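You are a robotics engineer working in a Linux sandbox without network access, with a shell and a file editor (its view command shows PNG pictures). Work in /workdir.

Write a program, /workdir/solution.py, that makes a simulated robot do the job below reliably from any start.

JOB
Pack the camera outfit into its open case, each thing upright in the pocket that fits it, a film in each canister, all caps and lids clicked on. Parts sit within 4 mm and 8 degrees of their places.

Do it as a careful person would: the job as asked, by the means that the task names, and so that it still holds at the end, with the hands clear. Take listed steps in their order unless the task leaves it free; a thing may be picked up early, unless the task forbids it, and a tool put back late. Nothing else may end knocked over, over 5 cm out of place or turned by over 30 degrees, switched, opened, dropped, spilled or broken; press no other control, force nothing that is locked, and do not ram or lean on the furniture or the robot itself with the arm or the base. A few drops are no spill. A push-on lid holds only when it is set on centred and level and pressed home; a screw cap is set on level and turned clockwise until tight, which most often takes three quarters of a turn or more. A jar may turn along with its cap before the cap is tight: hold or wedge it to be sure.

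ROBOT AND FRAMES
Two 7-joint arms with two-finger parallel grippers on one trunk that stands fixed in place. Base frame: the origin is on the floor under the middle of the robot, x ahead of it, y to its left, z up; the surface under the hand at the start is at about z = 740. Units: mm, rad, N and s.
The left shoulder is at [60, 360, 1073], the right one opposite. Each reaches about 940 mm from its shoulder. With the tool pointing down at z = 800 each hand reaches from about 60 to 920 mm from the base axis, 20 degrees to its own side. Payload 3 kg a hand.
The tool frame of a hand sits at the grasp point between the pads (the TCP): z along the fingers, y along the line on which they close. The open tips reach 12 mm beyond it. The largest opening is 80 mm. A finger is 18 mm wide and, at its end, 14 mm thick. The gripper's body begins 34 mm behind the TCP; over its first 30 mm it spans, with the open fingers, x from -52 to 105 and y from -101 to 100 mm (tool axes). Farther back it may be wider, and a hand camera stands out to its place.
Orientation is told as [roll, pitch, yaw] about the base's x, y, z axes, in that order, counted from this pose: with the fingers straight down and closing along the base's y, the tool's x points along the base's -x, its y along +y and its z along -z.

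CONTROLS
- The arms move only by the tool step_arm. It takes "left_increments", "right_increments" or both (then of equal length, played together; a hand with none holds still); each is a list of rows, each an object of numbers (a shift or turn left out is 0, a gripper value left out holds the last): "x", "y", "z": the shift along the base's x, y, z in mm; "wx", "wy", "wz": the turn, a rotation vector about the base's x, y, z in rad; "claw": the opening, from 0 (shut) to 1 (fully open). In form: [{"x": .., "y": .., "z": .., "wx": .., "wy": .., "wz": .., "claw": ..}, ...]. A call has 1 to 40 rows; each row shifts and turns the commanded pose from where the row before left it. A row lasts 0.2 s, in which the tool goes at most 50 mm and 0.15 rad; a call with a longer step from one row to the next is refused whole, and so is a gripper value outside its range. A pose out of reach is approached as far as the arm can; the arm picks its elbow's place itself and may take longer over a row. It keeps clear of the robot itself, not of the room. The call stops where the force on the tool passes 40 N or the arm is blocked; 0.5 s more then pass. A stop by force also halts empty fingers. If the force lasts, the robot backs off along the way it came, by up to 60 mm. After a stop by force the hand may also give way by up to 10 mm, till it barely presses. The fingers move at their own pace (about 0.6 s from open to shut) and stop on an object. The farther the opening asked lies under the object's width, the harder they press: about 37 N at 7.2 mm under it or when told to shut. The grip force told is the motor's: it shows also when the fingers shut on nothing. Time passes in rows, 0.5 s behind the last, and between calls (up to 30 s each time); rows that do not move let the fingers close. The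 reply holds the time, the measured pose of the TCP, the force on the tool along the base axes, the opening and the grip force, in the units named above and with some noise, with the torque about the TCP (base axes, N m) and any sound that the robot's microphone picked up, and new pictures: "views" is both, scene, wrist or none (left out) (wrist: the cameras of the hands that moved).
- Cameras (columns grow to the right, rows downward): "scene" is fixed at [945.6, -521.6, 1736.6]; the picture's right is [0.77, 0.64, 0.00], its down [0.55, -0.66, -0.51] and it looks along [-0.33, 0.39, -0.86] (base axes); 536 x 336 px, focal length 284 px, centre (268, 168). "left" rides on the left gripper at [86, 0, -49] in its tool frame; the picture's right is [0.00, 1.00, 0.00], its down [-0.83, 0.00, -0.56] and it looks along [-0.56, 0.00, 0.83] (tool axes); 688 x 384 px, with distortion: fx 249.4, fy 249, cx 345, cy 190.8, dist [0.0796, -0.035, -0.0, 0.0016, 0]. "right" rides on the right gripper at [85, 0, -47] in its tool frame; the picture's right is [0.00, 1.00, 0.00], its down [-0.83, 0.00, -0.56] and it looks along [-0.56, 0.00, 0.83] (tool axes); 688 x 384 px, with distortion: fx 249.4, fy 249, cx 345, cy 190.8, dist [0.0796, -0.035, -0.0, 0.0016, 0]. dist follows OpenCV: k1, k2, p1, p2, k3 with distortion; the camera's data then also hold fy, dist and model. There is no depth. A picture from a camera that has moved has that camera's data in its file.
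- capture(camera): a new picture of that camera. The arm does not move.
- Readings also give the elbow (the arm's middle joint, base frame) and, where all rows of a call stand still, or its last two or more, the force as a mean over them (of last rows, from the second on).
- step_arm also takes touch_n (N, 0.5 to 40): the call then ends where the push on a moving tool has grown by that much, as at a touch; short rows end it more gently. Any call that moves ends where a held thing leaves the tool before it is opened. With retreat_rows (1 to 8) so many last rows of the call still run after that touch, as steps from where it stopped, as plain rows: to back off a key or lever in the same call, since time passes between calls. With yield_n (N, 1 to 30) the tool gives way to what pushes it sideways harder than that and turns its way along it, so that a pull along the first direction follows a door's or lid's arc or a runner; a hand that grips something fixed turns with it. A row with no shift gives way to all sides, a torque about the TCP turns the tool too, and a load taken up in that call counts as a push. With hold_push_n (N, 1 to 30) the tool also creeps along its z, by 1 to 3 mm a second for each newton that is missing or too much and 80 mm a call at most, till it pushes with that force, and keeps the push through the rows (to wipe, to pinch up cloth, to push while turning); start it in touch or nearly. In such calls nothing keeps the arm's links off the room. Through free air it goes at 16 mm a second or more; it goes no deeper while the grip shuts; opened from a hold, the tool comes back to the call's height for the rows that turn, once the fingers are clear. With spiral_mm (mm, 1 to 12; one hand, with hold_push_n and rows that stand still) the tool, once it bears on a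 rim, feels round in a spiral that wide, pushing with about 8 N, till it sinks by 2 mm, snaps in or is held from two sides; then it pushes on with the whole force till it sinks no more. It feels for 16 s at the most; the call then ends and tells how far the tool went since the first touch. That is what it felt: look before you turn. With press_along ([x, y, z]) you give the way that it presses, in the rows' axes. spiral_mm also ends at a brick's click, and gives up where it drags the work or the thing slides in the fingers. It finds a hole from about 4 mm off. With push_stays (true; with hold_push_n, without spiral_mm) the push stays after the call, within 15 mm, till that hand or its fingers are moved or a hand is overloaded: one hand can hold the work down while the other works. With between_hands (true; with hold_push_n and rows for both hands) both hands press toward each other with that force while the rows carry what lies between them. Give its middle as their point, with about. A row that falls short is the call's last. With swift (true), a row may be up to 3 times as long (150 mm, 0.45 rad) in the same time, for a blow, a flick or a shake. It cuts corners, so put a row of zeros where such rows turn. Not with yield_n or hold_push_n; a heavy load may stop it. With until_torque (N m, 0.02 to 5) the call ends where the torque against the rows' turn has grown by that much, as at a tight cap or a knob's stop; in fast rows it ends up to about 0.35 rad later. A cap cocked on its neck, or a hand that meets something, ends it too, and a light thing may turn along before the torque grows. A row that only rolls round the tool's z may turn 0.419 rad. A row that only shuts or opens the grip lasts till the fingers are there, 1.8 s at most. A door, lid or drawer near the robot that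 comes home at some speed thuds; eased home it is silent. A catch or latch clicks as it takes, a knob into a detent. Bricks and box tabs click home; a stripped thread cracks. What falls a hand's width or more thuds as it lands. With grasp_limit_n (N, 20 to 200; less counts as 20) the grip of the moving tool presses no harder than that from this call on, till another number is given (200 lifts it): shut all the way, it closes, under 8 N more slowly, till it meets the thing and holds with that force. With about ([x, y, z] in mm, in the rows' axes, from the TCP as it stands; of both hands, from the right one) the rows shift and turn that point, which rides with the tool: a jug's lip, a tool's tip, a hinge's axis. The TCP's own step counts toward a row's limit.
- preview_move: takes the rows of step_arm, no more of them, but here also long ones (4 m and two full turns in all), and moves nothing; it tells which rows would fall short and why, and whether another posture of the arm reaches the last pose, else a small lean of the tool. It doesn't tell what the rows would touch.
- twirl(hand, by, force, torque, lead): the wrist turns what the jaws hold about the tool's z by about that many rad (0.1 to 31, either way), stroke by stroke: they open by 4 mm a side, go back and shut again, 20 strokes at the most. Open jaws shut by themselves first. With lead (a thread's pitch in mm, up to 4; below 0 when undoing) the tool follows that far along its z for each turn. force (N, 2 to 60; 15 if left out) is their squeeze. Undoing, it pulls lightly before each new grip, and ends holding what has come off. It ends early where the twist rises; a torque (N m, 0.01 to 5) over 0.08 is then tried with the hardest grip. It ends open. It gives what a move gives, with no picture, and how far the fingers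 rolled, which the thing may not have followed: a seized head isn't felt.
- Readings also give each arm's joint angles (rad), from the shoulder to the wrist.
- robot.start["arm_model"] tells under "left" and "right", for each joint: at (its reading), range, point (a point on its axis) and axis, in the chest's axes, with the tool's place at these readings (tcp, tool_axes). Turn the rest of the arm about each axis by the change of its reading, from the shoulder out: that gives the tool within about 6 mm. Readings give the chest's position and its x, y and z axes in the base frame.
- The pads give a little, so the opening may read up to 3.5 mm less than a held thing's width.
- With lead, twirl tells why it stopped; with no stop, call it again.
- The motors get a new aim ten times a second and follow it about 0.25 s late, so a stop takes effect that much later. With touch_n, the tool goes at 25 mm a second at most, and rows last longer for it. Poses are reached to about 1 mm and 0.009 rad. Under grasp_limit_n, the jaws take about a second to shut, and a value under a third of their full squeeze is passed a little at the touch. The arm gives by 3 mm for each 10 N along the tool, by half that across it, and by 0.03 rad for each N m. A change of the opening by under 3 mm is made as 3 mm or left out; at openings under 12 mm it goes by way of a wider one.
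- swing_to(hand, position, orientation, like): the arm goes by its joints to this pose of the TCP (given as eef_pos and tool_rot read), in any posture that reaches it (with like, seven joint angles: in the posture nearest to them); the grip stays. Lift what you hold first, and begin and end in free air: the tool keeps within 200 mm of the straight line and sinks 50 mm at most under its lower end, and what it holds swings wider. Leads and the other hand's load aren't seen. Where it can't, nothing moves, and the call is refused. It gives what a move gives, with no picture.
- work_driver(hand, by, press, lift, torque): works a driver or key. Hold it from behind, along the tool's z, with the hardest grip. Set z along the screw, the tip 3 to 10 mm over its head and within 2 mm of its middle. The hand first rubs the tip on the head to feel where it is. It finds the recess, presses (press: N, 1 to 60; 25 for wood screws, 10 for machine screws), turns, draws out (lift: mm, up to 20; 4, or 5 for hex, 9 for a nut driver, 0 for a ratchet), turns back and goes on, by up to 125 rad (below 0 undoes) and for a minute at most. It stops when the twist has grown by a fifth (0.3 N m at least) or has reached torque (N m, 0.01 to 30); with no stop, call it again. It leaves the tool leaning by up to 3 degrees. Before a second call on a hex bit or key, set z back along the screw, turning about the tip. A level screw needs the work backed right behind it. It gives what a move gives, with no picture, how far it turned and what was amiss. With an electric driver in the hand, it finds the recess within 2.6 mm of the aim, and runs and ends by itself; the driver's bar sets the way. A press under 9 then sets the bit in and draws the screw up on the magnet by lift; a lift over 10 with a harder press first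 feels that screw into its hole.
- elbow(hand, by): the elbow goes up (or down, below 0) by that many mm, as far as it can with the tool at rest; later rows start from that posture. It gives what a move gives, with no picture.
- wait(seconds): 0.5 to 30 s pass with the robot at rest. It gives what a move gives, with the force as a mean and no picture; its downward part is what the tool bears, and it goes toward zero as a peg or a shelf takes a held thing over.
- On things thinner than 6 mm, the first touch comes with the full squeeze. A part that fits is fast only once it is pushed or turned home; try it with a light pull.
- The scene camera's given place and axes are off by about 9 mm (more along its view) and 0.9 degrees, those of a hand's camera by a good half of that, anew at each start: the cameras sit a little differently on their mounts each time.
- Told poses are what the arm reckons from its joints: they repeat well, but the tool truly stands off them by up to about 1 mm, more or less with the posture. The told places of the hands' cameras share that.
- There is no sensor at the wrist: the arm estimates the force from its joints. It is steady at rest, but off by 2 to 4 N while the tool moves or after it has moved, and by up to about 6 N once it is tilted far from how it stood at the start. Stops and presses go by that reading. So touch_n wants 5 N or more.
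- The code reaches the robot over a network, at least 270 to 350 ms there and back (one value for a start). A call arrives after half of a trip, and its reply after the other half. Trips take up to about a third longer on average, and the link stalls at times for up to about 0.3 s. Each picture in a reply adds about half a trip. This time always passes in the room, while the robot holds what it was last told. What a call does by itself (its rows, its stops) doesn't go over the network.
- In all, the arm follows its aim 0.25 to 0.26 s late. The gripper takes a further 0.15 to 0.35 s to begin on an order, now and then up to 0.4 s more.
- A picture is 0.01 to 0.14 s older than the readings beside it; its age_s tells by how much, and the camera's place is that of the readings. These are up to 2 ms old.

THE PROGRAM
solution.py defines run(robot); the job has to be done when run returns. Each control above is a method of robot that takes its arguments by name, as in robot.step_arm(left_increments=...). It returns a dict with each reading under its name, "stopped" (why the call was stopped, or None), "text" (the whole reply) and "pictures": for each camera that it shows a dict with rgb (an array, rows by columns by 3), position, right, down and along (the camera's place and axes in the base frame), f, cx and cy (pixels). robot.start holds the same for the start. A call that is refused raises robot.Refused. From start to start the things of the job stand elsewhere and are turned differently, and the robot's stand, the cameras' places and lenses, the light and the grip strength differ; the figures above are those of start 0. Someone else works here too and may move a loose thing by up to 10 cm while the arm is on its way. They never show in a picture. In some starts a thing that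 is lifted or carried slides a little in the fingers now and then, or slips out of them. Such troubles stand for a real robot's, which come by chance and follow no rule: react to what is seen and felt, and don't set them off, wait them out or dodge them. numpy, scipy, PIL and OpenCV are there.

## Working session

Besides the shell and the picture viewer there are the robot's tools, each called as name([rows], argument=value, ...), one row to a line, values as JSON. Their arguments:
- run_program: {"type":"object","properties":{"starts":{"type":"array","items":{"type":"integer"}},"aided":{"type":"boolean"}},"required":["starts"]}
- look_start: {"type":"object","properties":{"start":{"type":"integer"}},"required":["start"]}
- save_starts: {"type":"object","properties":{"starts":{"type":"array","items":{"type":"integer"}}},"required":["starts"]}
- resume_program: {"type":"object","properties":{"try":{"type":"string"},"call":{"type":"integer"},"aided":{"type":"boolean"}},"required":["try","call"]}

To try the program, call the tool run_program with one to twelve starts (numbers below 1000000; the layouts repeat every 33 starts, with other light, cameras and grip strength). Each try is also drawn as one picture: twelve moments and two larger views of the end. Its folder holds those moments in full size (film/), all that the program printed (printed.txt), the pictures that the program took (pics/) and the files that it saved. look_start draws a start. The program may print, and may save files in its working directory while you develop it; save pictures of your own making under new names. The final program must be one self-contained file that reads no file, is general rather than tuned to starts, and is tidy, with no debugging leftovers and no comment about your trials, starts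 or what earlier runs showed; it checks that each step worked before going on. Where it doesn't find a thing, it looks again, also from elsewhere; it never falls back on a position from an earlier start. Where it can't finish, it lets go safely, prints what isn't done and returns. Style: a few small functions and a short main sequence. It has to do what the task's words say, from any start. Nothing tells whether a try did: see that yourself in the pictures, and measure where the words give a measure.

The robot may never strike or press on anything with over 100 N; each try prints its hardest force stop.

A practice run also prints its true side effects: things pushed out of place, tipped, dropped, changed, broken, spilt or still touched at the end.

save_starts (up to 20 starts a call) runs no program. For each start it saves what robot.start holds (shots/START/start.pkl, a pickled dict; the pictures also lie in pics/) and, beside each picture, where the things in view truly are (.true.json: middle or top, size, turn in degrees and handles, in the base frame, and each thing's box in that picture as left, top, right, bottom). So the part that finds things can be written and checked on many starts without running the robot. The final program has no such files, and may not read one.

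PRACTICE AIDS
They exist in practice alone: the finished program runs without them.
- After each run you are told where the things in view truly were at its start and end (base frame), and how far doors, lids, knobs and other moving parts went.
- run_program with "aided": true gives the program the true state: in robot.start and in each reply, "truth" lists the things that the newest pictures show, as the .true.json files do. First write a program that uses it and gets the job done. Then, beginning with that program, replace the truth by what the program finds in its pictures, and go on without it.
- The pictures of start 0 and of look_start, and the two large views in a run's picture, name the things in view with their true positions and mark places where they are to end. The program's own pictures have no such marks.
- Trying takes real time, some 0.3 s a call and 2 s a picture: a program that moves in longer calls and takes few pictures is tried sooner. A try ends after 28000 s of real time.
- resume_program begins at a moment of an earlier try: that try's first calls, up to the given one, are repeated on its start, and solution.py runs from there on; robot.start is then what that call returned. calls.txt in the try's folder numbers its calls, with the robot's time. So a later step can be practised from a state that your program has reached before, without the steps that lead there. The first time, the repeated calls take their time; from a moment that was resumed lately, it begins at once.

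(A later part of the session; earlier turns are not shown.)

run_program(starts=[24,25,26,27,28,29,30,31,71,80], aided=true)

```text
start 24: the program ran to its end; ended at 1176 s after 607 calls; force stops 0; side effects: none; picture: runs/021_start24/film.png
truly, at the start (base frame, mm): film camera middle [614.0, 243.0, 783.0], turned -8.0 degrees; light meter middle [627.0, 435.0, 776.0], turned 15.0 degrees; flash unit middle [787.0, 376.0, 781.0], turned 129.0 degrees; short lens middle [385.0, 187.0, 762.0], turned -33.0 degrees; medium lens middle [705.0, 405.0, 770.0], turned 174.0 degrees; long lens middle [610.0, 348.0, 784.0], turned 120.0 degrees; film canister middle [951.0, -397.0, 766.0], turned 170.0 degrees; film roll middle [559.0, -430.0, 763.0], turned 128.0 degrees; film canister middle [634.0, -397.0, 766.0], turned -160.0 degrees; film roll middle [888.0, -189.0, 763.0], turned 170.0 degrees; film canister middle [536.0, -343.0, 766.0], turned 20.0 degrees; film roll middle [447.0, -456.0, 763.0], turned -29.0 degrees; small lens cap middle [784.0, -324.0, 746.0], turned -164.0 degrees; medium lens cap middle [618.0, -312.0, 746.0], turned -78.0 degrees; large lens cap middle [461.0, -359.0, 746.0], turned -103.0 degrees; canister lid middle [445.0, -147.0, 745.0], turned 166.0 degrees
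truly, at the end (base frame, mm): film camera middle [698.0, 73.0, 795.0], turned -90.0 degrees; light meter middle [606.0, 125.0, 788.0], turned -90.0 degrees; flash unit middle [607.0, 65.0, 793.0], turned 90.0 degrees; short lens middle [608.0, -151.0, 774.0], turned -21.0 degrees; medium lens middle [700.0, -140.0, 782.0], turned 128.0 degrees; long lens middle [700.0, -50.0, 796.0], turned 98.0 degrees; film canister middle [607.0, 4.0, 778.0], turned 125.0 degrees; film canister middle [607.0, -97.0, 778.0], turned -124.0 degrees; film canister middle [606.0, -47.0, 778.0], turned 40.0 degrees; small lens cap middle [608.0, -151.0, 794.0], turned -139.0 degrees; medium lens cap middle [700.0, -140.0, 810.0], turned -77.0 degrees; large lens cap middle [700.0, -50.0, 838.0], turned -91.0 degrees; canister lid middle [607.0, 4.0, 804.0], turned 162.0 degrees; canister lid middle [607.0, -97.0, 804.0], turned -84.0 degrees; canister lid middle [606.0, -47.0, 804.0], turned 157.0 degrees
setback: the long lens is not where it was
all packed

start 25: the program ran to its end; ended at 1254 s after 633 calls; force stops 0; side effects: none; picture: runs/021_start25/film.png
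truly, at the start (base frame, mm): film camera middle [373.0, 162.0, 783.0], turned -42.0 degrees; light meter middle [745.0, 217.0, 776.0], turned 122.0 degrees; flash unit middle [804.0, 283.0, 781.0], turned -176.0 degrees; short lens middle [441.0, 32.0, 762.0], turned -56.0 degrees; medium lens middle [807.0, 504.0, 770.0], turned 147.0 degrees; long lens middle [619.0, 353.0, 784.0], turned 16.0 degrees; film canister middle [790.0, -232.0, 766.0], turned 160.0 degrees; film roll middle [893.0, -239.0, 763.0], turned -71.0 degrees; film canister middle [739.0, -380.0, 766.0], turned -44.0 degrees; film roll middle [683.0, -259.0, 763.0], turned 3.0 degrees; film canister middle [398.0, -416.0, 766.0], turned 72.0 degrees; film roll middle [553.0, -255.0, 763.0], turned -21.0 degrees; small lens cap middle [936.0, -327.0, 746.0], turned -105.0 degrees; medium lens cap middle [455.0, -285.0, 746.0], turned -135.0 degrees; large lens cap middle [576.0, -392.0, 746.0], turned 142.0 degrees; canister lid middle [612.0, -254.0, 745.0], turned 117.0 degrees
truly, at the end (base frame, mm): film camera middle [697.0, 74.0, 795.0], turned -89.0 degrees; light meter middle [605.0, 126.0, 788.0], turned 90.0 degrees; flash unit middle [607.0, 65.0, 793.0], turned -89.0 degrees; short lens middle [607.0, -152.0, 774.0], turned -38.0 degrees; medium lens middle [699.0, -138.0, 782.0], turned 88.0 degrees; long lens middle [699.0, -51.0, 796.0], turned 6.0 degrees; film canister middle [606.0, 2.0, 778.0], turned 167.0 degrees; film canister middle [608.0, -96.0, 778.0], turned -13.0 degrees; film canister middle [607.0, -47.0, 778.0], turned 109.0 degrees; small lens cap middle [607.0, -152.0, 794.0], turned 30.0 degrees; medium lens cap middle [699.0, -138.0, 810.0], turned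 -136.0 degrees; large lens cap middle [699.0, -51.0, 838.0], turned 167.0 degrees; canister lid middle [606.0, 2.0, 804.0], turned 124.0 degrees; canister lid middle [607.0, -47.0, 804.0], turned 52.0 degrees; canister lid middle [608.0, -96.0, 804.0], turned -61.0 degrees
setback: the canister lid is not where it was
all packed

start 26: the program ran to its end; ended at 1137 s after 585 calls; force stops 0; side effects: none; picture: runs/021_start26/film.png
truly, at the start (base frame, mm): film camera middle [641.0, 346.0, 783.0], turned -175.0 degrees; light meter middle [589.0, 538.0, 776.0], turned -89.0 degrees; flash unit middle [886.0, 276.0, 781.0], turned 73.0 degrees; short lens middle [609.0, 419.0, 762.0], turned 78.0 degrees; medium lens middle [526.0, 323.0, 770.0], turned 86.0 degrees; long lens middle [404.0, 79.0, 784.0], turned -165.0 degrees; film canister middle [836.0, -165.0, 766.0], turned 138.0 degrees; film roll middle [422.0, -307.0, 763.0], turned 102.0 degrees; film canister middle [859.0, -253.0, 766.0], turned 161.0 degrees; film roll middle [571.0, -222.0, 763.0], turned 166.0 degrees; film canister middle [694.0, -210.0, 766.0], turned -121.0 degrees; film roll middle [758.0, -208.0, 763.0], turned -79.0 degrees; small lens cap middle [868.0, -329.0, 746.0], turned -155.0 degrees; medium lens cap middle [455.0, -176.0, 746.0], turned -75.0 degrees; large lens cap middle [586.0, -435.0, 746.0], turned 33.0 degrees; canister lid middle [463.0, -58.0, 745.0], turned 59.0 degrees
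truly, at the end (base frame, mm): film camera middle [701.0, 175.0, 795.0], turned -90.0 degrees; light meter middle [609.0, 225.0, 788.0], turned -90.0 degrees; flash unit middle [608.0, 165.0, 793.0], turned -90.0 degrees; short lens middle [609.0, -51.0, 774.0], turned 72.0 degrees; medium lens middle [701.0, -40.0, 782.0], turned 65.0 degrees; long lens middle [701.0, 50.0, 796.0], turned -144.0 degrees; film canister middle [608.0, 3.0, 778.0], turned -105.0 degrees; small lens cap middle [609.0, -51.0, 794.0], turned -128.0 degrees; medium lens cap middle [701.0, -40.0, 810.0], turned -83.0 degrees; large lens cap middle [701.0, 50.0, 838.0], turned 54.0 degrees; canister lid middle [610.0, 53.0, 804.0], turned 81.0 degrees; canister lid middle [610.0, 103.0, 804.0], turned -21.0 degrees; canister lid middle [608.0, 3.0, 804.0], turned 131.0 degrees
all packed

start 27: the program ran to its end; ended at 1431 s after 756 calls; force stops 0; side effects: none; picture: runs/021_start27/film.png
truly, at the start (base frame, mm): film camera middle [769.0, 397.0, 783.0], turned 130.0 degrees; light meter middle [450.0, 66.0, 776.0], turned 148.0 degrees; flash unit middle [882.0, 181.0, 781.0], turned 113.0 degrees; short lens middle [546.0, 178.0, 762.0], turned -20.0 degrees; medium lens middle [640.0, 113.0, 770.0], turned 20.0 degrees; long lens middle [672.0, 236.0, 784.0], turned -27.0 degrees; film canister middle [471.0, -342.0, 766.0], turned -150.0 degrees; film roll middle [659.0, -547.0, 763.0], turned 145.0 degrees; film canister middle [836.0, -463.0, 766.0], turned 37.0 degrees; film roll middle [557.0, -561.0, 763.0], turned -84.0 degrees; film canister middle [873.0, -561.0, 766.0], turned -170.0 degrees; film roll middle [549.0, -352.0, 763.0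], turned 123.0 degrees; small lens cap middle [602.0, -412.0, 746.0], turned 5.0 degrees; medium lens cap middle [394.0, -448.0, 746.0], turned -129.0 degrees; large lens cap middle [833.0, -320.0, 746.0], turned -41.0 degrees; canister lid middle [845.0, -202.0, 745.0], turned 146.0 degrees
truly, at the end (base frame, mm): film camera middle [702.0, -28.0, 795.0], turned -90.0 degrees; light meter middle [610.0, 25.0, 788.0], turned -90.0 degrees; flash unit middle [609.0, -36.0, 793.0], turned -90.0 degrees; short lens middle [608.0, -250.0, 774.0], turned 144.0 degrees; medium lens middle [700.0, -241.0, 782.0], turned -105.0 degrees; long lens middle [700.0, -150.0, 796.0], turned -140.0 degrees; film canister middle [610.0, -146.0, 778.0], turned -147.0 degrees; film canister middle [609.0, -196.0, 778.0], turned 62.0 degrees; film canister middle [610.0, -96.0, 778.0], turned 122.0 degrees; small lens cap middle [608.0, -250.0, 794.0], turned 39.0 degrees; medium lens cap middle [700.0, -241.0, 810.0], turned 147.0 degrees; large lens cap middle [700.0, -150.0, 838.0], turned -171.0 degrees; canister lid middle [610.0, -96.0, 804.0], turned -111.0 degrees; canister lid middle [610.0, -146.0, 804.0], turned -93.0 degrees; canister lid middle [609.0, -196.0, 804.0], turned 27.0 degrees
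setback: the medium lens slipped out of the fingers
setback: the large lens cap is not where it was
setback: the medium lens slipped out of the fingers
setback: the camera slipped out of the fingers
all packed

start 28: the program ran to its end; ended at 1366 s after 716 calls; force stops 0; side effects: none; picture: runs/021_start28/film.png
truly, at the start (base frame, mm): film camera middle [468.0, 380.0, 783.0], turned -94.0 degrees; light meter middle [605.0, 120.0, 776.0], turned 84.0 degrees; flash unit middle [587.0, 171.0, 781.0], turned -95.0 degrees; short lens middle [549.0, 287.0, 762.0], turned 8.0 degrees; medium lens middle [834.0, 362.0, 770.0], turned 1.0 degrees; long lens middle [757.0, 153.0, 784.0], turned -35.0 degrees; film canister middle [442.0, -455.0, 766.0], turned -119.0 degrees; film roll middle [439.0, -212.0, 763.0], turned -150.0 degrees; film canister middle [922.0, -238.0, 766.0], turned -111.0 degrees; film roll middle [584.0, -418.0, 763.0], turned -35.0 degrees; film canister middle [524.0, -638.0, 766.0], turned 43.0 degrees; film roll middle [880.0, -360.0, 763.0], turned -101.0 degrees; small lens cap middle [626.0, -516.0, 746.0], turned 24.0 degrees; medium lens cap middle [773.0, -638.0, 746.0], turned 1.0 degrees; large lens cap middle [414.0, -277.0, 746.0], turned -5.0 degrees; canister lid middle [856.0, -558.0, 745.0], turned -29.0 degrees
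truly, at the end (base frame, mm): film camera middle [701.0, -26.0, 795.0], turned -90.0 degrees; light meter middle [609.0, 27.0, 788.0], turned 90.0 degrees; flash unit middle [608.0, -34.0, 793.0], turned -90.0 degrees; short lens middle [609.0, -250.0, 774.0], turned 150.0 degrees; medium lens middle [701.0, -240.0, 782.0], turned -125.0 degrees; long lens middle [702.0, -150.0, 796.0], turned 179.0 degrees; film canister middle [610.0, -96.0, 778.0], turned -71.0 degrees; film canister middle [610.0, -146.0, 778.0], turned 169.0 degrees; film canister middle [608.0, -196.0, 778.0], turned 95.0 degrees; small lens cap middle [609.0, -250.0, 794.0], turned 70.0 degrees; medium lens cap middle [701.0, -240.0, 810.0], turned 22.0 degrees; large lens cap middle [702.0, -150.0, 838.0], turned -5.0 degrees; canister lid middle [610.0, -96.0, 804.0], turned -116.0 degrees; canister lid middle [608.0, -196.0, 804.0], turned -105.0 degrees; canister lid middle [610.0, -146.0, 804.0], turned -97.0 degrees
setback: the medium lens slipped out of the fingers
setback: the long lens slipped out of the fingers
setback: the camera slipped out of the fingers
all packed

start 29: the program ran to its end; ended at 1111 s after 582 calls; force stops 0; side effects: none; picture: runs/021_start29/film.png
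truly, at the start (base frame, mm): film camera middle [606.0, 300.0, 783.0], turned -79.0 degrees; light meter middle [509.0, 224.0, 776.0], turned -154.0 degrees; flash unit middle [488.0, 427.0, 781.0], turned 17.0 degrees; short lens middle [696.0, 249.0, 762.0], turned 144.0 degrees; medium lens middle [729.0, 413.0, 770.0], turned -161.0 degrees; long lens middle [834.0, 302.0, 784.0], turned -121.0 degrees; film canister middle [442.0, -233.0, 766.0], turned 89.0 degrees; film roll middle [583.0, -254.0, 763.0], turned -126.0 degrees; film canister middle [636.0, -376.0, 766.0], turned -2.0 degrees; film roll middle [933.0, -219.0, 763.0], turned 97.0 degrees; film canister middle [956.0, -308.0, 766.0], turned -119.0 degrees; film roll middle [657.0, -449.0, 763.0], turned 56.0 degrees; small lens cap middle [333.0, -169.0, 746.0], turned 33.0 degrees; medium lens cap middle [816.0, -237.0, 746.0], turned 83.0 degrees; large lens cap middle [430.0, 51.0, 746.0], turned -29.0 degrees; canister lid middle [437.0, -89.0, 745.0], turned 138.0 degrees
truly, at the end (base frame, mm): film camera middle [699.0, 75.0, 795.0], turned -90.0 degrees; light meter middle [607.0, 127.0, 788.0], turned 89.0 degrees; flash unit middle [605.0, 66.0, 793.0], turned 91.0 degrees; short lens middle [607.0, -151.0, 774.0], turned 122.0 degrees; medium lens middle [698.0, -140.0, 782.0], turned 153.0 degrees; long lens middle [698.0, -50.0, 796.0], turned -136.0 degrees; film canister middle [606.0, 5.0, 778.0], turned 102.0 degrees; film canister middle [607.0, -95.0, 778.0], turned 33.0 degrees; film canister middle [605.0, -45.0, 778.0], turned 165.0 degrees; small lens cap middle [607.0, -151.0, 794.0], turned 56.0 degrees; medium lens cap middle [698.0, -140.0, 810.0], turned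 59.0 degrees; large lens cap middle [698.0, -50.0, 838.0], turned -9.0 degrees; canister lid middle [606.0, 5.0, 804.0], turned 129.0 degrees; canister lid middle [605.0, -45.0, 804.0], turned 90.0 degrees; canister lid middle [607.0, -95.0, 804.0], turned -87.0 degrees
all packed

start 30: the program ran to its end; ended at 1712 s after 868 calls; force stops 0; side effects: none; picture: runs/021_start30/film.png
truly, at the start (base frame, mm): film camera middle [725.0, 371.0, 783.0], turned 77.0 degrees; light meter middle [426.0, 288.0, 776.0], turned -92.0 degrees; flash unit middle [668.0, 501.0, 781.0], turned 128.0 degrees; short lens middle [624.0, 386.0, 762.0], turned -49.0 degrees; medium lens middle [491.0, 470.0, 770.0], turned 95.0 degrees; long lens middle [916.0, 266.0, 784.0], turned -24.0 degrees; film canister middle [758.0, -279.0, 766.0], turned 150.0 degrees; film roll middle [636.0, -324.0, 763.0], turned -97.0 degrees; film canister middle [792.0, -206.0, 766.0], turned 148.0 degrees; film roll middle [736.0, -469.0, 763.0], turned 75.0 degrees; film canister middle [702.0, -133.0, 766.0], turned 82.0 degrees; film roll middle [652.0, -235.0, 763.0], turned 88.0 degrees; small lens cap middle [758.0, -374.0, 746.0], turned 135.0 degrees; medium lens cap middle [588.0, -164.0, 746.0], turned 20.0 degrees; large lens cap middle [451.0, -343.0, 746.0], turned -170.0 degrees; canister lid middle [440.0, -146.0, 745.0], turned 124.0 degrees
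truly, at the end (base frame, mm): film camera middle [564.0, 377.0, 763.0], turned 141.0 degrees; light meter middle [426.0, 288.0, 776.0], turned -92.0 degrees; flash unit middle [493.0, -467.0, 781.0], turned -180.0 degrees
setback: the camera slipped out of the fingers
setback: found no camera
setback: found no camera
setback: found no camera
setback: the left hand did not get to [ 690.  230. 1025.]
setback: found no camera
setback: found no camera
setback: found no camera
not packed: camera, flash unit, light meter

start 31: the program ran to its end; ended at 1318 s after 651 calls; force stops 0; side effects: none; picture: runs/021_start31/film.png
truly, at the start (base frame, mm): film camera middle [631.0, 362.0, 783.0], turned 161.0 degrees; light meter middle [839.0, 319.0, 776.0], turned 52.0 degrees; flash unit middle [889.0, 506.0, 781.0], turned 140.0 degrees; short lens middle [529.0, 555.0, 762.0], turned 174.0 degrees; medium lens middle [343.0, 234.0, 770.0], turned 148.0 degrees; long lens middle [478.0, 421.0, 784.0], turned 100.0 degrees; film canister middle [765.0, -147.0, 766.0], turned -67.0 degrees; film roll middle [428.0, -52.0, 763.0], turned -179.0 degrees; film canister middle [666.0, -441.0, 766.0], turned -157.0 degrees; film roll middle [891.0, -43.0, 763.0], turned -107.0 degrees; film canister middle [857.0, -155.0, 766.0], turned 30.0 degrees; film roll middle [446.0, -180.0, 763.0], turned -132.0 degrees; small lens cap middle [532.0, -172.0, 746.0], turned -32.0 degrees; medium lens cap middle [559.0, -423.0, 746.0], turned -112.0 degrees; large lens cap middle [657.0, -316.0, 746.0], turned -110.0 degrees; canister lid middle [833.0, -263.0, 745.0], turned -39.0 degrees
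truly, at the end (base frame, mm): film camera middle [695.0, 171.0, 795.0], turned -90.0 degrees; light meter middle [605.0, 225.0, 788.0], turned -90.0 degrees; flash unit middle [604.0, 165.0, 793.0], turned -90.0 degrees; short lens middle [602.0, -52.0, 774.0], turned 125.0 degrees; medium lens middle [696.0, -40.0, 782.0], turned 11.0 degrees; long lens middle [696.0, 49.0, 796.0], turned 77.0 degrees; film canister middle [604.0, 2.0, 778.0], turned -121.0 degrees; small lens cap middle [602.0, -52.0, 794.0], turned -24.0 degrees; medium lens cap middle [696.0, -40.0, 810.0], turned -101.0 degrees; large lens cap middle [696.0, 49.0, 838.0], turned -99.0 degrees; canister lid middle [603.0, 53.0, 804.0], turned -7.0 degrees; canister lid middle [604.0, 2.0, 804.0], turned -68.0 degrees; canister lid middle [602.0, 102.0, 804.0], turned 146.0 degrees
setback: the camera is not where it was
all packed

start 71: the program ran to its end; ended at 1334 s after 692 calls; force stops 0; side effects: none; picture: runs/021_start71/film.png
truly, at the start (base frame, mm): film camera middle [716.0, 471.0, 783.0], turned 20.0 degrees; light meter middle [708.0, 355.0, 776.0], turned 86.0 degrees; flash unit middle [896.0, 210.0, 781.0], turned -60.0 degrees; short lens middle [479.0, 166.0, 762.0], turned 94.0 degrees; medium lens middle [477.0, 319.0, 770.0], turned -164.0 degrees; long lens middle [471.0, 424.0, 784.0], turned 80.0 degrees; film canister middle [852.0, -420.0, 766.0], turned 110.0 degrees; film roll middle [420.0, 100.0, 763.0], turned -50.0 degrees; film canister middle [863.0, -162.0, 766.0], turned -48.0 degrees; film roll middle [604.0, -143.0, 763.0], turned 167.0 degrees; film canister middle [644.0, -264.0, 766.0], turned 111.0 degrees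; film roll middle [721.0, -262.0, 763.0], turned 102.0 degrees; small lens cap middle [471.0, -51.0, 746.0], turned -114.0 degrees; medium lens cap middle [745.0, -185.0, 746.0], turned -78.0 degrees; large lens cap middle [524.0, -211.0, 746.0], turned 5.0 degrees; canister lid middle [452.0, -288.0, 745.0], turned -94.0 degrees
truly, at the end (base frame, mm): film camera middle [701.0, 173.0, 795.0], turned -90.0 degrees; light meter middle [608.0, 226.0, 788.0], turned 89.0 degrees; flash unit middle [608.0, 166.0, 793.0], turned -90.0 degrees; short lens middle [609.0, -50.0, 774.0], turned 94.0 degrees; medium lens middle [701.0, -39.0, 782.0], turned -177.0 degrees; long lens middle [701.0, 49.0, 796.0], turned 57.0 degrees; film canister middle [609.0, 4.0, 778.0], turned 150.0 degrees; small lens cap middle [609.0, -50.0, 794.0], turned -103.0 degrees; medium lens cap middle [701.0, -39.0, 810.0], turned -90.0 degrees; large lens cap middle [701.0, 49.0, 838.0], turned 5.0 degrees; canister lid middle [609.0, 104.0, 804.0], turned -59.0 degrees; canister lid middle [609.0, 4.0, 804.0], turned -143.0 degrees; canister lid middle [609.0, 54.0, 804.0], turned -122.0 degrees
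setback: the fingers met something beside the case's wall
setback: the flash unit slid in the fingers
setback: the canister did not go home
setback: the film slipped out of the fingers
all packed

start 80: the program ran to its end; ended at 1320 s after 670 calls; force stops 0; side effects: none; picture: runs/021_start80/film.png
truly, at the start (base frame, mm): film camera middle [713.0, 448.0, 783.0], turned -52.0 degrees; light meter middle [728.0, 202.0, 776.0], turned 57.0 degrees; flash unit middle [943.0, 220.0, 781.0], turned 26.0 degrees; short lens middle [645.0, 289.0, 762.0], turned -116.0 degrees; medium lens middle [478.0, 396.0, 770.0], turned -79.0 degrees; long lens middle [857.0, 234.0, 784.0], turned -177.0 degrees; film canister middle [823.0, -372.0, 766.0], turned 82.0 degrees; film roll middle [449.0, -277.0, 763.0], turned 106.0 degrees; film canister middle [703.0, -390.0, 766.0], turned -24.0 degrees; film roll middle [437.0, 0.0, 763.0], turned 62.0 degrees; film canister middle [673.0, -228.0, 766.0], turned -95.0 degrees; film roll middle [626.0, -332.0, 763.0], turned -138.0 degrees; small lens cap middle [589.0, -463.0, 746.0], turned -127.0 degrees; medium lens cap middle [702.0, -513.0, 746.0], turned 132.0 degrees; large lens cap middle [830.0, -163.0, 746.0], turned 166.0 degrees; canister lid middle [554.0, -237.0, 745.0], turned 7.0 degrees
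truly, at the end (base frame, mm): film camera middle [699.0, 74.0, 795.0], turned -90.0 degrees; light meter middle [605.0, 124.0, 788.0], turned 90.0 degrees; flash unit middle [606.0, 64.0, 793.0], turned 90.0 degrees; short lens middle [607.0, -150.0, 774.0], turned -116.0 degrees; medium lens middle [700.0, -139.0, 782.0], turned -125.0 degrees; long lens middle [700.0, -51.0, 796.0], turned -61.0 degrees; film canister middle [605.0, -47.0, 778.0], turned 117.0 degrees; film canister middle [606.0, -96.0, 778.0], turned 21.0 degrees; film canister middle [605.0, 3.0, 778.0], turned -103.0 degrees; small lens cap middle [607.0, -150.0, 794.0], turned -92.0 degrees; medium lens cap middle [700.0, -139.0, 810.0], turned 155.0 degrees; large lens cap middle [700.0, -51.0, 838.0], turned -55.0 degrees; canister lid middle [605.0, -47.0, 804.0], turned 23.0 degrees; canister lid middle [605.0, 3.0, 804.0], turned 79.0 degrees; canister lid middle [606.0, -96.0, 804.0], turned 92.0 degrees
setback: the film is not where it was
all packed
```

```bash
cd /workdir; cat tr.py; python tr.py runs/021_start30 s 14 1 | cut -c1-260
```

```text
import re,sys
f=sys.argv[1];L=open('runs/%s/trace.txt'%f).read().split('\n')
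def show(l,n=210):
    l=re.sub(r' elb \[[^\]]*\]','',l)
    if 'q' not in sys.argv: l=re.sub(r' q \[[^\]]*\]','',l)
    l=l.replace("{'touch_n': 7}",'T').replace(", 'press_along': [0, 0, -1]",'').replace('the force on the tool changed by as much as was asked','touch').replace('; the commanded pose','')
    print(l[:n+(200 if 'spiral' in l else 0)])
mode=sys.argv[2]
if mode=='s':   # lines before setbacks
    k=int(sys.argv[3]);m=int(sys.argv[4]) if len(sys.argv)>4 and sys.argv[4].isdigit() else 3
    for i in [i for i,l in enumerate(L) if l.startswith('SETBACK')][:m]:
        for l in L[max(i-k,0):i+1]: show(l)
        print()
elif mode=='g':
    for l in L:
        if re.search(sys.argv[3],l): show(l)
else:
    a,b=int(sys.argv[2]),int(sys.argv[3]);on=False
    for l in L:
        m=re.match(r'(\d+) ',l)
        if m: on=a<=int(m[1])<=b
        if on: show(l)Traceback (most recent call last):
  File "/workdir/tr.py", line 2, in <module>
    f=sys.argv[1];L=open('runs/%s/trace.txt'%f).read().split('\n')
                    ~~~~^^^^^^^^^^^^^^^^^^^^^^^
FileNotFoundError: [Errno 2] No such file or directory: 'runs/runs/021_start30/trace.txt'
```

View /workdir/runs/021_start30/film.png

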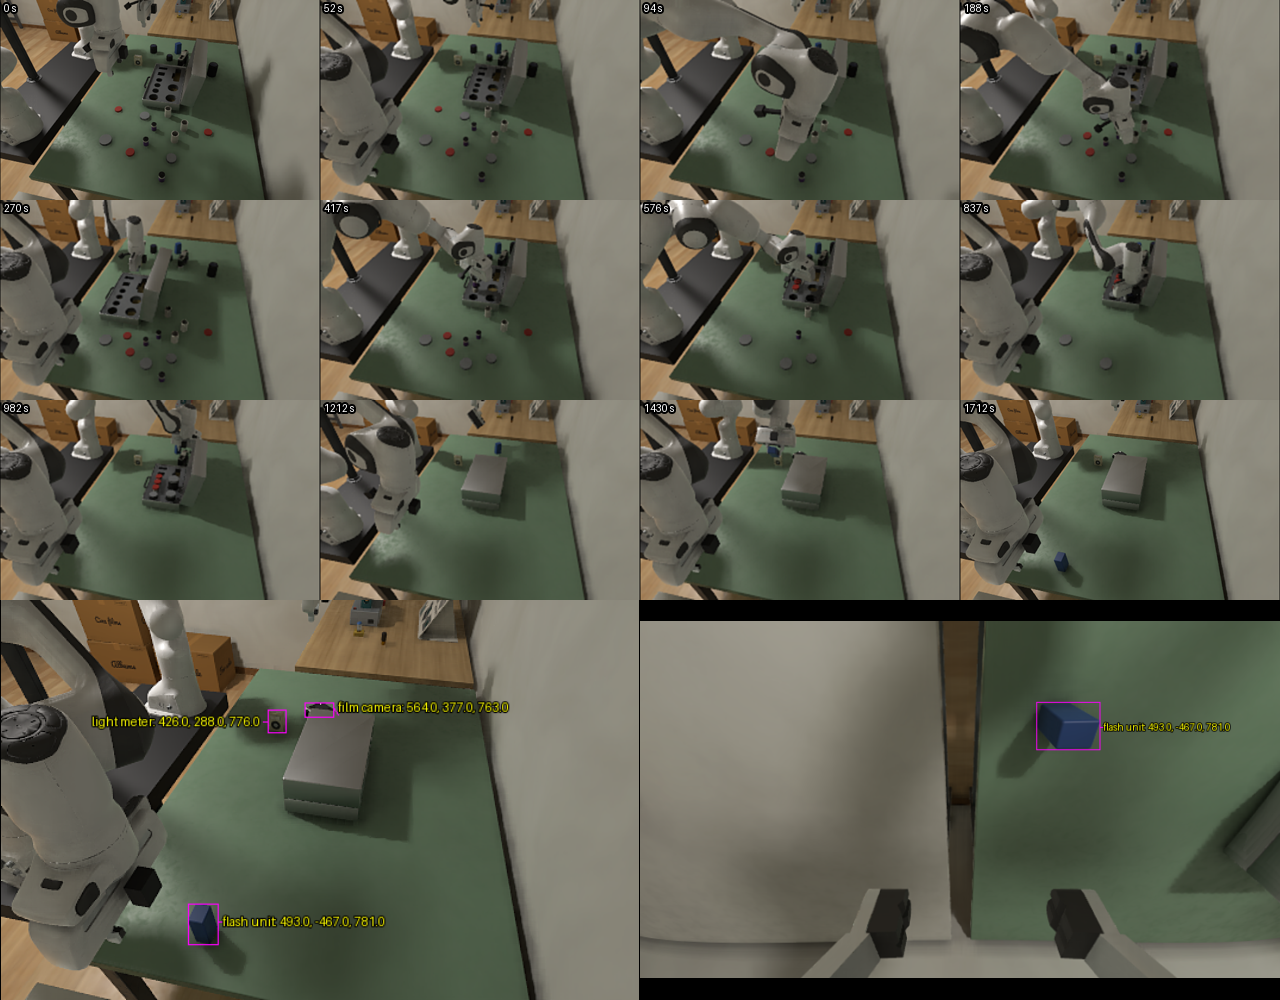

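```bash
cd /workdir; python tr.py 021_start30 s 22 1; python tr.py 021_start30 g 'SETBACK|PACK|ASIDE|RIGHT|SLIDE|stock|heard' | tail -40 | cut -c1-250
```

```text
settled [ 0.215  0.106 15.558 -0.002  0.    -0.003]
516 966.9 r 5 T  [700.1, 47.8, 852.6] [0.0, 0.0, 0.791] F [-1.0, -0.7, -3.3] w 56.8 stopped in row 5 (right hand): touch now l ['heard: snap']
lowered [ 0.515 -0.194  4.958  0.     0.    -0.003]
seated True [ 0.515 -0.194  4.958  0.     0.    -0.003]
517 968.3 r 1  claw [700.2, 48.1, 854.4] [0.0, -0.002, 0.791] F [-0.7, -1.4, 0.2] w 66.8  
518 969.9 r 4   [699.6, 47.6, 887.7] [0.0, -0.002, 0.801] F [-0.9, -1.5, -1.1] w 66.8  
519 capture right log 129 after:large lens cap
PACK camera [720. 372.] left [55.    0.    0.    3.14] 4.0 6.0
520 973.8 r 8   [620.3, -280.6, 870.9] [0.007, -0.004, -0.002] F [0.1, 0.2, -0.4] w 66.8  
521 976.4 r 9   [489.2, -590.3, 1031.3] [0.005, -0.003, 0.002] F [-1.4, 0.4, 0.1] w 66.8  
522 978.4 l 1  claw [490.0, 590.9, 1030.2] [0.002, -0.004, -0.006] F [0.9, -1.5, -1.2] w 62.0  
523 981.9 l 13   [728.0, 379.5, 835.2] [0.0, 0.0, -1.805] F [-2.2, 0.1, 0.0] w 62.0  
524 capture left log 130 hover:camera
seen [ 1.281 -0.146  0.     0.     0.     0.035] 0.43
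525 983.6 l 1   [729.3, 379.5, 835.3] [0.002, 0.0, -1.768] F [-1.6, 0.4, -0.2] w 62.0  
526 986.6 l 11 T  [729.1, 379.7, 796.2] [0.004, 0.0, -1.768] F [0.6, 0.3, 0.9] w 62.0  
527 988.5 l 1  claw [728.9, 379.7, 796.1] [0.005, 0.0, -1.768] F [0.2, 0.0, 0.5] w 46.2  
528 990.1 l 4   [729.0, 379.3, 835.7] [0.003, 0.0, -1.768] F [0.0, -0.2, -8.4] w 46.2  
529 capture left log 131 lifted:camera
held [ 0.912 -0.479 -0.001  0.     0.     0.023] 0.56
530 1000.1 l 40   [672.7, 335.5, 851.6] [0.0, 0.0, -0.11] F [0.2, -0.2, -5.0] w 46.2  
531 1008.8 l 40   [616.9, 291.9, 868.0] [0.0, -0.004, 1.558] F [0.5, 0.8, 1.0] w 36.1 stopped in row 40 (left hand): the held thing left the tool is now the measured one 
SETBACK the camera slipped out of the fingers

PACK film [ 684. -276.] right [45.  0.  0.  0.] 6.0 5.1
ASIDE canister lid [ 908. -202.] [ 804. -276.] right 0.45 6.0
PACK canister lid [ 805. -276.] right [14.5  0.   0.   0. ] 6.0 6.0
383 714.6 r 12 {'hold_push_n': 30}  [608.6, 104.9, 810.8] [-0.005, -0.009, 1.197] F [-7.6, -5.6, 29.9] w 37.7  ['heard: snap']
PACK short lens [625. 386.] left [42.  0.  0.  0.] 6.0 6.0
PACK small lens cap [ 759. -375.] right [14.5  0.   0.   0. ] 6.0 4.5
428 796.4 r 12 {'hold_push_n': 30}  [609.2, -50.8, 802.8] [0.0, -0.012, 1.0] F [-7.2, -5.4, 30.6] w 43.9  ['heard: snap']
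PACK medium lens [492. 470.] left [47.  0.  0.  0.] 6.0 6.0
PACK medium lens cap [ 660. -420.] right [14.5  0.   0.   0. ] 6.0 4.5
473 879.1 r 12 {'hold_push_n': 30}  [701.0, -40.0, 818.5] [-0.007, -0.016, 0.592] F [-8.1, -4.0, 29.8] w 51.0  ['heard: snap']
PACK long lens [780. 515.] left [68.  0.  0.  0.] 6.0 6.0
PACK large lens cap [ 452. -343.] right [14.5  0.   0.   0. ] 6.0 4.5
516 966.9 r 5 T  [700.1, 47.8, 852.6] [0.0, 0.0, 0.791] F [-1.0, -0.7, -3.3] w 56.8 stopped in row 5 (right hand): touch now l ['heard: snap']
PACK camera [720. 372.] left [55.    0.    0.    3.14] 4.0 6.0
SETBACK the camera slipped out of the fingers
549 1037.9 l 10   [560.9, 348.7, 1025.4] [0.003, 0.305, -3.101] F [-0.9, 0.3, -5.4] w 17.4  ['heard: thud']
stock [('flash unit', [669.0, 501.0]), ('light meter', [426.0, 288.0])] missing ['camera']
stock [('flash unit', [669.0, 501.0]), ('light meter', [426.0, 288.0])] missing ['camera']
SETBACK found no camera
stock [('flash unit', [669.0, 501.0]), ('light meter', [426.0, 288.0])] missing ['camera']
stock [('flash unit', [669.0, 501.0]), ('light meter', [426.0, 288.0])] missing ['camera']
SETBACK found no camera
stock [('flash unit', [669.0, 501.0]), ('light meter', [426.0, 288.0])] missing ['camera']
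stock [('flash unit', [669.0, 501.0]), ('light meter', [426.0, 288.0])] missing ['camera']
SETBACK found no camera
stock [('flash unit', [669.0, 501.0]), ('light meter', [426.0, 288.0])] missing ['camera']
677 1298.5 l 6   [691.3, 404.9, 1026.6] [0.0, 0.298, -0.002] F [0.0, 0.7, -0.2] w 0.0 stopped in row 2 (left hand): the held thing left the tool is now the measured one ['heard: thud']
SETBACK the left hand did not get to [ 690.  230. 1025.]
stock [('light meter', [426.0, 288.0]), ('fallen flash unit', [626.0, 555.0])] missing ['camera']
stock [('light meter', [426.0, 288.0]), ('fallen flash unit', [626.0, 555.0])] missing ['camera']
RIGHT fallen flash unit [626.33 554.67 740.     0.     0.     2.24]
stock [('light meter', [426.0, 288.0]), ('flash unit', [493.0, -467.0])] missing ['camera']
stock [('light meter', [426.0, 288.0]), ('flash unit', [493.0, -467.0])] missing ['camera']
SETBACK found no camera
stock [('light meter', [426.0, 288.0]), ('flash unit', [493.0, -467.0])] missing ['camera']
stock [('light meter', [426.0, 288.0]), ('flash unit', [493.0, -467.0])] missing ['camera']
SETBACK found no camera
stock [('light meter', [426.0, 288.0]), ('flash unit', [493.0, -467.0])] missing ['camera']
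stock [('light meter', [426.0, 288.0]), ('flash unit', [493.0, -467.0])] missing ['camera']
SETBACK found no camera
```

```bash
cd /workdir; python tr.py 021_start30 531 575 | cut -c1-170; python tr.py 021_start30 660 680 | cut -c1-170
```

```text
531 1008.8 l 40   [616.9, 291.9, 868.0] [0.0, -0.004, 1.558] F [0.5, 0.8, 1.0] w 36.1 stopped in row 40 (left hand): the held thing left the tool is now the measured one 
SETBACK the camera slipped out of the fingers
532 1010.1 l 1 {'hand': 'left', 'by': 200}  [616.9, 292.0, 868.5] [-0.002, -0.005, 1.555] F [0.5, 2.6, 1.3] w 17.6  
533 1013.4 l 12   [469.7, 150.4, 1025.4] [0.005, 0.197, -0.002] F [1.1, 0.8, -5.0] w 17.5  
534 capture left log 132 seat:camera
535 1016.1 l 7   [470.4, 450.2, 1025.6] [0.0, 0.202, 0.005] F [0.3, -2.0, -5.1] w 17.5  
536 capture left log 133 seat:camera
537 1018.3 l 5   [690.5, 479.6, 1024.1] [0.002, 0.3, 0.005] F [0.0, 0.0, -5.0] w 17.5  
538 capture left log 134 seat:camera
539 1020.9 l 6   [690.9, 229.3, 1025.0] [0.002, 0.305, 0.003] F [0.4, -1.3, -3.4] w 17.5  
540 capture left log 135 seat:camera
541 1024.6 l 12   [750.2, 479.2, 1025.3] [-0.002, 0.304, -1.599] F [-0.1, -1.3, -4.1] w 17.5  
542 capture left log 136 seat:camera
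543 1028.1 l 11   [899.8, 499.6, 1024.7] [-0.002, 0.599, -3.0] F [-2.2, -0.9, -6.0] w 17.5  
544 capture left log 137 seat:camera
545 1031.5 l 7   [900.0, 219.9, 1025.6] [0.002, 0.6, 2.986] F [-0.7, -1.1, -5.0] w 17.5  
546 capture left log 138 seat:camera
547 1033.8 l 5   [859.6, 29.6, 1025.1] [-0.005, 0.606, 2.777] F [-0.2, -0.4, -5.7] w 17.5  
548 capture left log 139 seat:camera
549 1037.9 l 10   [560.9, 348.7, 1025.4] [0.003, 0.305, -3.101] F [-0.9, 0.3, -5.4] w 17.4  ['heard: thud']
550 capture left log 140 seat:camera
stock [('flash unit', [669.0, 501.0]), ('light meter', [426.0, 288.0])] missing ['camera']
551 1046.2 l 23   [492.1, 587.4, 1030.4] [-0.003, 0.003, -0.007] F [-0.1, -1.0, -6.7] w 17.4  
552 1049.8 r 10   [469.7, -150.9, 1025.6] [-0.005, 0.199, -0.002] F [-0.5, -1.1, 2.2] w 66.8  
553 capture right log 141 seat:camera
554 1053.3 r 7   [469.5, -449.8, 1025.5] [-0.005, 0.197, -0.002] F [0.2, -2.3, 1.0] w 66.8  
555 capture right log 142 seat:camera
556 1055.5 r 5   [689.5, -479.7, 1025.8] [0.0, 0.302, 0.002] F [-0.2, -1.7, 1.1] w 66.8  
557 capture right log 143 seat:camera
558 1058.2 r 6   [689.4, -229.0, 1025.0] [-0.003, 0.3, 0.002] F [-2.2, -1.5, 0.2] w 66.8  
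559 capture right log 144 seat:camera
560 1062.1 r 12   [749.3, -479.2, 1025.5] [-0.005, 0.297, 1.601] F [-0.5, -1.4, -0.1] w 66.8  
561 capture right log 145 seat:camera
562 1065.6 r 11   [899.7, -498.0, 1025.8] [0.004, 0.6, 3.005] F [-0.9, -0.7, -0.4] w 66.8  
563 capture right log 146 seat:camera
564 1068.3 r 7   [899.3, -219.4, 1025.1] [0.002, 0.602, -2.981] F [0.2, -1.3, -2.1] w 66.8  
565 capture right log 147 seat:camera
566 1070.6 r 5   [859.7, -28.9, 1025.6] [0.002, 0.598, -2.782] F [0.0, -1.4, -1.3] w 66.8  
567 capture right log 148 seat:camera
568 1074.7 r 10   [559.6, -348.9, 1026.0] [-0.003, 0.302, 3.101] F [-0.3, -0.4, 0.1] w 66.8  
569 capture right log 149 seat:camera
stock [('flash unit', [669.0, 501.0]), ('light meter', [426.0, 288.0])] missing ['camera']
SETBACK found no camera
570 1087.0 r 23   [469.7, -148.7, 1025.5] [-0.003, 0.204, 0.002] F [-0.1, -1.2, 1.6] w 66.8  
571 capture right log 150 seat:camera
572 1090.5 r 7   [469.7, -447.8, 1025.4] [-0.003, 0.204, 0.002] F [-0.9, -0.9, 1.2] w 66.8  
573 capture right log 151 seat:camera
574 1092.7 r 5   [689.8, -477.7, 1026.4] [-0.005, 0.3, -0.002] F [-0.1, -1.3, 0.6] w 66.8  
575 capture right log 152 seat:camera
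660 1266.3 r 11   [899.2, -497.4, 1024.9] [0.007, 0.599, 3.007] F [-0.1, -1.3, -1.0] w 66.8  
661 capture right log 191 seat:camera
662 1268.2 r 1 {'hand': 'right', 'by': 200}  [899.8, -496.7, 1025.8] [0.002, 0.6, 3.005] F [-1.3, -1.7, -1.1] w 66.8  
663 1270.4 r 7   [899.8, -218.1, 1024.5] [0.006, 0.597, -2.981] F [-0.4, -0.9, -1.2] w 66.8  
664 capture right log 192 seat:camera
665 1272.7 r 5   [859.9, -28.0, 1024.8] [0.005, 0.605, -2.778] F [0.4, -0.6, -0.5] w 66.8  
666 capture right log 193 seat:camera
667 1276.4 r 10   [559.7, -347.7, 1025.4] [0.002, 0.302, 3.107] F [-1.9, -1.3, 0.8] w 66.8  
668 capture right log 194 seat:camera
stock [('flash unit', [669.0, 501.0]), ('light meter', [426.0, 288.0])] missing ['camera']
669 1285.5 r 23   [491.0, -587.5, 1029.8] [0.002, 0.0, -0.003] F [-0.8, -0.5, 1.3] w 66.8  
670 1289.1 l 10   [471.4, 147.1, 1024.6] [0.003, 0.201, -0.003] F [-1.4, -0.9, -4.5] w 17.3  
671 capture left log 195 seat:camera
672 1292.6 l 7   [471.6, 446.4, 1024.1] [0.003, 0.201, -0.003] F [-1.1, -1.5, -4.6] w 17.3  
673 capture left log 196 seat:camera
674 1295.6 l 5   [691.6, 476.7, 1025.9] [-0.001, 0.298, -0.002] F [-0.2, -1.5, -6.7] w 17.3  
675 capture left log 197 seat:camera
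676 1297.4 l 1 {'hand': 'left', 'by': 200}  [691.5, 476.8, 1025.7] [-0.001, 0.298, -0.002] F [-1.6, -1.0, -4.5] w 17.3  
677 1298.5 l 6   [691.3, 404.9, 1026.6] [0.0, 0.298, -0.002] F [0.0, 0.7, -0.2] w 0.0 stopped in row 2 (left hand): the held thing left the tool is now the measured one [
SETBACK the left hand did not get to [ 690.  230. 1025.]
678 1300.6 l 1  claw [691.2, 404.8, 1025.4] [-0.001, 0.298, -0.002] F [-1.0, -0.2, 0.8] w 10.0  
679 1303.0 l 8   [690.1, 479.6, 1024.0] [-0.003, 0.3, -0.002] F [-1.2, -1.7, 1.1] w 10.0  
680 1305.7 l 9   [469.7, 149.3, 1024.2] [0.008, 0.196, 0.004] F [0.4, -0.4, -0.3] w 10.0  
```

```bash
cd /workdir; for r in 27 28 71; do echo == $r; python tr.py 021_start$r s 5 5 | cut -c1-190; done
```

```text
== 27
86 186.4 l 1  claw [639.7, 112.3, 787.3] [-0.003, 0.0, -0.998] F [1.2, -0.7, 1.4] w 51.3  
87 188.0 l 4   [639.6, 112.4, 827.9] [-0.001, 0.0, -0.998] F [0.2, 0.8, -1.5] w 51.3  
88 capture left log 36 lifted:medium lens
held [ 0.27   0.089  0.    -0.     0.     0.   ] 0.59
89 190.3 l 7   [720.3, 160.0, 828.0] [-0.003, 0.002, -1.002] F [-0.2, -0.2, 0.4] w 22.5 stopped in row 5 (left hand): the held thing left the tool is now the measured one 
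SETBACK the medium lens slipped out of the fingers

184 380.5 r 5   [620.5, -278.2, 873.1] [0.005, -0.003, 0.606] F [-0.3, 0.1, 2.4] w 73.8  
185 381.8 r 1 {'hand': 'right', 'by': 200}  [620.1, -278.3, 872.6] [0.0, -0.007, 0.602] F [-0.6, -0.8, 2.9] w 73.8  
186 384.5 r 6   [832.6, -319.8, 797.0] [0.0, -0.005, 0.602] F [0.9, -1.3, 0.2] w 73.8  
187 capture right log 65 hover:large lens cap
seen [2.492 1.665 0.    0.    0.    0.   ] 0.03
SETBACK the large lens cap is not where it was

seen [-0.052  0.171  0.     0.     0.     0.   ] 0.69
513 969.1 l 1   [755.7, 179.0, 826.0] [-0.003, 0.004, -0.998] F [-1.3, -2.0, 1.0] w 67.8  
514 971.9 l 10 T  [755.2, 179.0, 786.2] [-0.003, 0.004, -0.998] F [-0.3, -1.5, 1.5] w 67.8  
515 973.8 l 1  claw [755.8, 179.7, 786.4] [0.0, 0.003, -0.996] F [-0.1, -2.1, 1.4] w 51.9  
516 975.7 l 5   [755.9, 179.8, 826.5] [0.002, 0.001, -0.996] F [-1.3, -1.3, -0.8] w 42.0 stopped in row 5 (left hand): the held thing left the tool is now the measured one 
SETBACK the medium lens slipped out of the fingers

671 1266.3 l 1  claw [763.1, 403.4, 794.7] [-0.004, -0.003, -0.879] F [-1.3, -2.3, 0.7] w 45.9  
672 1268.1 l 5   [763.5, 403.7, 834.6] [-0.004, 0.0, -0.879] F [0.0, -1.7, -3.8] w 45.9  
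673 capture left log 183 lifted:camera
held [-0.116  0.227 -0.001 -0.     0.    -0.004] 0.48
674 1271.7 l 12   [731.8, 242.3, 860.5] [-0.004, -0.002, -0.879] F [1.3, 0.8, 0.3] w 4.2 stopped in row 9 (left hand): the held thing left the tool is now the measured one 
SETBACK the camera slipped out of the fingers

== 28
448 852.2 l 1  claw [832.2, 362.5, 788.0] [0.004, -0.002, -0.405] F [-0.2, -0.9, 3.2] w 51.5  
449 853.8 l 4   [832.5, 362.5, 827.9] [0.003, -0.002, -0.407] F [0.0, 1.3, -2.3] w 51.5  
450 capture left log 114 lifted:medium lens
held [-1.073 -0.451  0.004 -0.     0.     0.   ] 0.64
451 856.5 l 12   [791.8, 294.4, 844.0] [0.005, -0.002, -0.548] F [0.5, 1.8, 0.5] w 0.0 stopped in row 5 (left hand): the held thing left the tool is now the measured one 
SETBACK the medium lens slipped out of the fingers

557 1070.0 l 1  claw [732.4, 348.6, 808.9] [-0.002, 0.147, -0.601] F [-3.0, -0.5, 3.4] w 57.4  
558 1071.8 l 5   [732.6, 349.0, 848.6] [-0.002, 0.147, -0.601] F [-1.4, -0.8, -3.2] w 57.4  
559 capture left log 147 lifted:long lens
held [-0.339 -0.244  0.001 -0.    -0.     0.   ] 0.76
560 1076.1 l 28   [696.2, 317.0, 855.1] [0.003, 0.15, -1.319] F [-0.9, 1.8, 0.0] w 47.4 stopped in row 10 (left hand): the held thing left the tool is now the measured one 
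SETBACK the long lens slipped out of the fingers

629 1213.7 l 1  claw [467.3, 370.8, 795.3] [0.01, -0.001, 1.513] F [-0.9, 0.4, 2.4] w 45.9  
630 1215.3 l 4   [466.8, 371.7, 834.8] [0.002, 0.005, 1.513] F [-0.8, 1.5, -5.8] w 45.9  
631 capture left log 168 lifted:camera
held [ 1.475 -1.462 -0.01  -0.     0.     0.031] 0.37
632 1218.0 l 23   [501.8, 294.3, 845.5] [0.005, -0.002, 1.527] F [-1.6, 1.8, 2.4] w 0.0 stopped in row 5 (left hand): the held thing left the tool is now the measured one 
SETBACK the camera slipped out of the fingers

== 71
153 303.9 l 1   [656.9, 257.7, 834.8] [-0.002, 0.002, -0.007] F [-2.7, -1.0, 1.7] w 20.0  
154 306.8 l 10 T  [657.0, 258.0, 794.5] [-0.002, 0.002, -0.005] F [-0.2, 0.0, 1.9] w 20.0  
155 308.2 l 1  claw [656.9, 259.2, 795.0] [0.0, 0.0, -0.001] F [-3.3, 2.4, 2.6] w 4.0  
156 309.3 r 1   [655.7, -88.8, 836.0] [-0.004, 0.003, -0.007] F [-1.5, 1.6, -3.3] w 20.0  
157 312.4 r 11 T  [655.4, -89.4, 801.3] [-0.004, 0.003, -0.007] F [-1.4, -1.5, 0.8] w 20.0 stopped in row 11 (right hand): touch now  
SETBACK the fingers met something beside the case's wall

192 392.7 l 10 T  [896.1, 212.0, 803.9] [0.004, 0.451, -2.627] F [-1.1, -0.6, -0.6] w 48.0  
193 394.6 l 1  claw [896.2, 211.8, 804.2] [0.004, 0.451, -2.627] F [-1.3, -0.9, -0.8] w 32.0  
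194 396.5 l 5   [895.6, 212.2, 843.5] [0.004, 0.451, -2.627] F [-1.1, 0.1, -1.8] w 31.5  
195 capture left log 57 lifted:flash unit
held [-3.855  1.696 -0.012 -0.     0.001  0.297] 0.59
SETBACK the flash unit slid in the fingers

settled [-0.049 -0.17  37.102  0.     0.005 -0.001]
316 623.6 r 10 T  [607.3, 53.5, 801.6] [0.007, 0.002, 1.196] F [-1.3, -1.3, -0.1] w 31.5 stopped in row 10 (right hand): touch now  
lowered [ 0.151 -0.27   3.702  0.007  0.002  0.001]
317 631.4 r 12 {'hold_push_n': 10, 'spiral_mm': 5}  [608.2, 51.8, 801.8] [0.01, -0.005, 1.234] F [-2.1, -1.9, 0.3] w 31.5 stopped in row 12 (right hand): it sank and bears again, or is held 
seated False [ 1.051 -1.97   3.902  0.01  -0.005  0.039]
SETBACK the canister did not go home

349 687.6 r 1  claw [515.3, -371.9, 785.2] [-0.004, -0.003, 0.394] F [0.1, -1.8, 1.8] w 23.0  
350 689.3 r 4   [515.0, -372.1, 824.6] [0.002, 0.002, 0.401] F [0.5, 0.6, -0.8] w 23.0  
351 capture right log 92 lifted:film
held [-0.322 -0.585  0.001  0.     0.     0.   ] 0.77
352 692.2 r 23   [541.5, -249.0, 847.6] [0.003, 0.007, 0.627] F [0.3, -2.2, 0.5] w 0.0 stopped in row 7 (right hand): the held thing left the tool is now the measured one 
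SETBACK the film slipped out of the fingers
```

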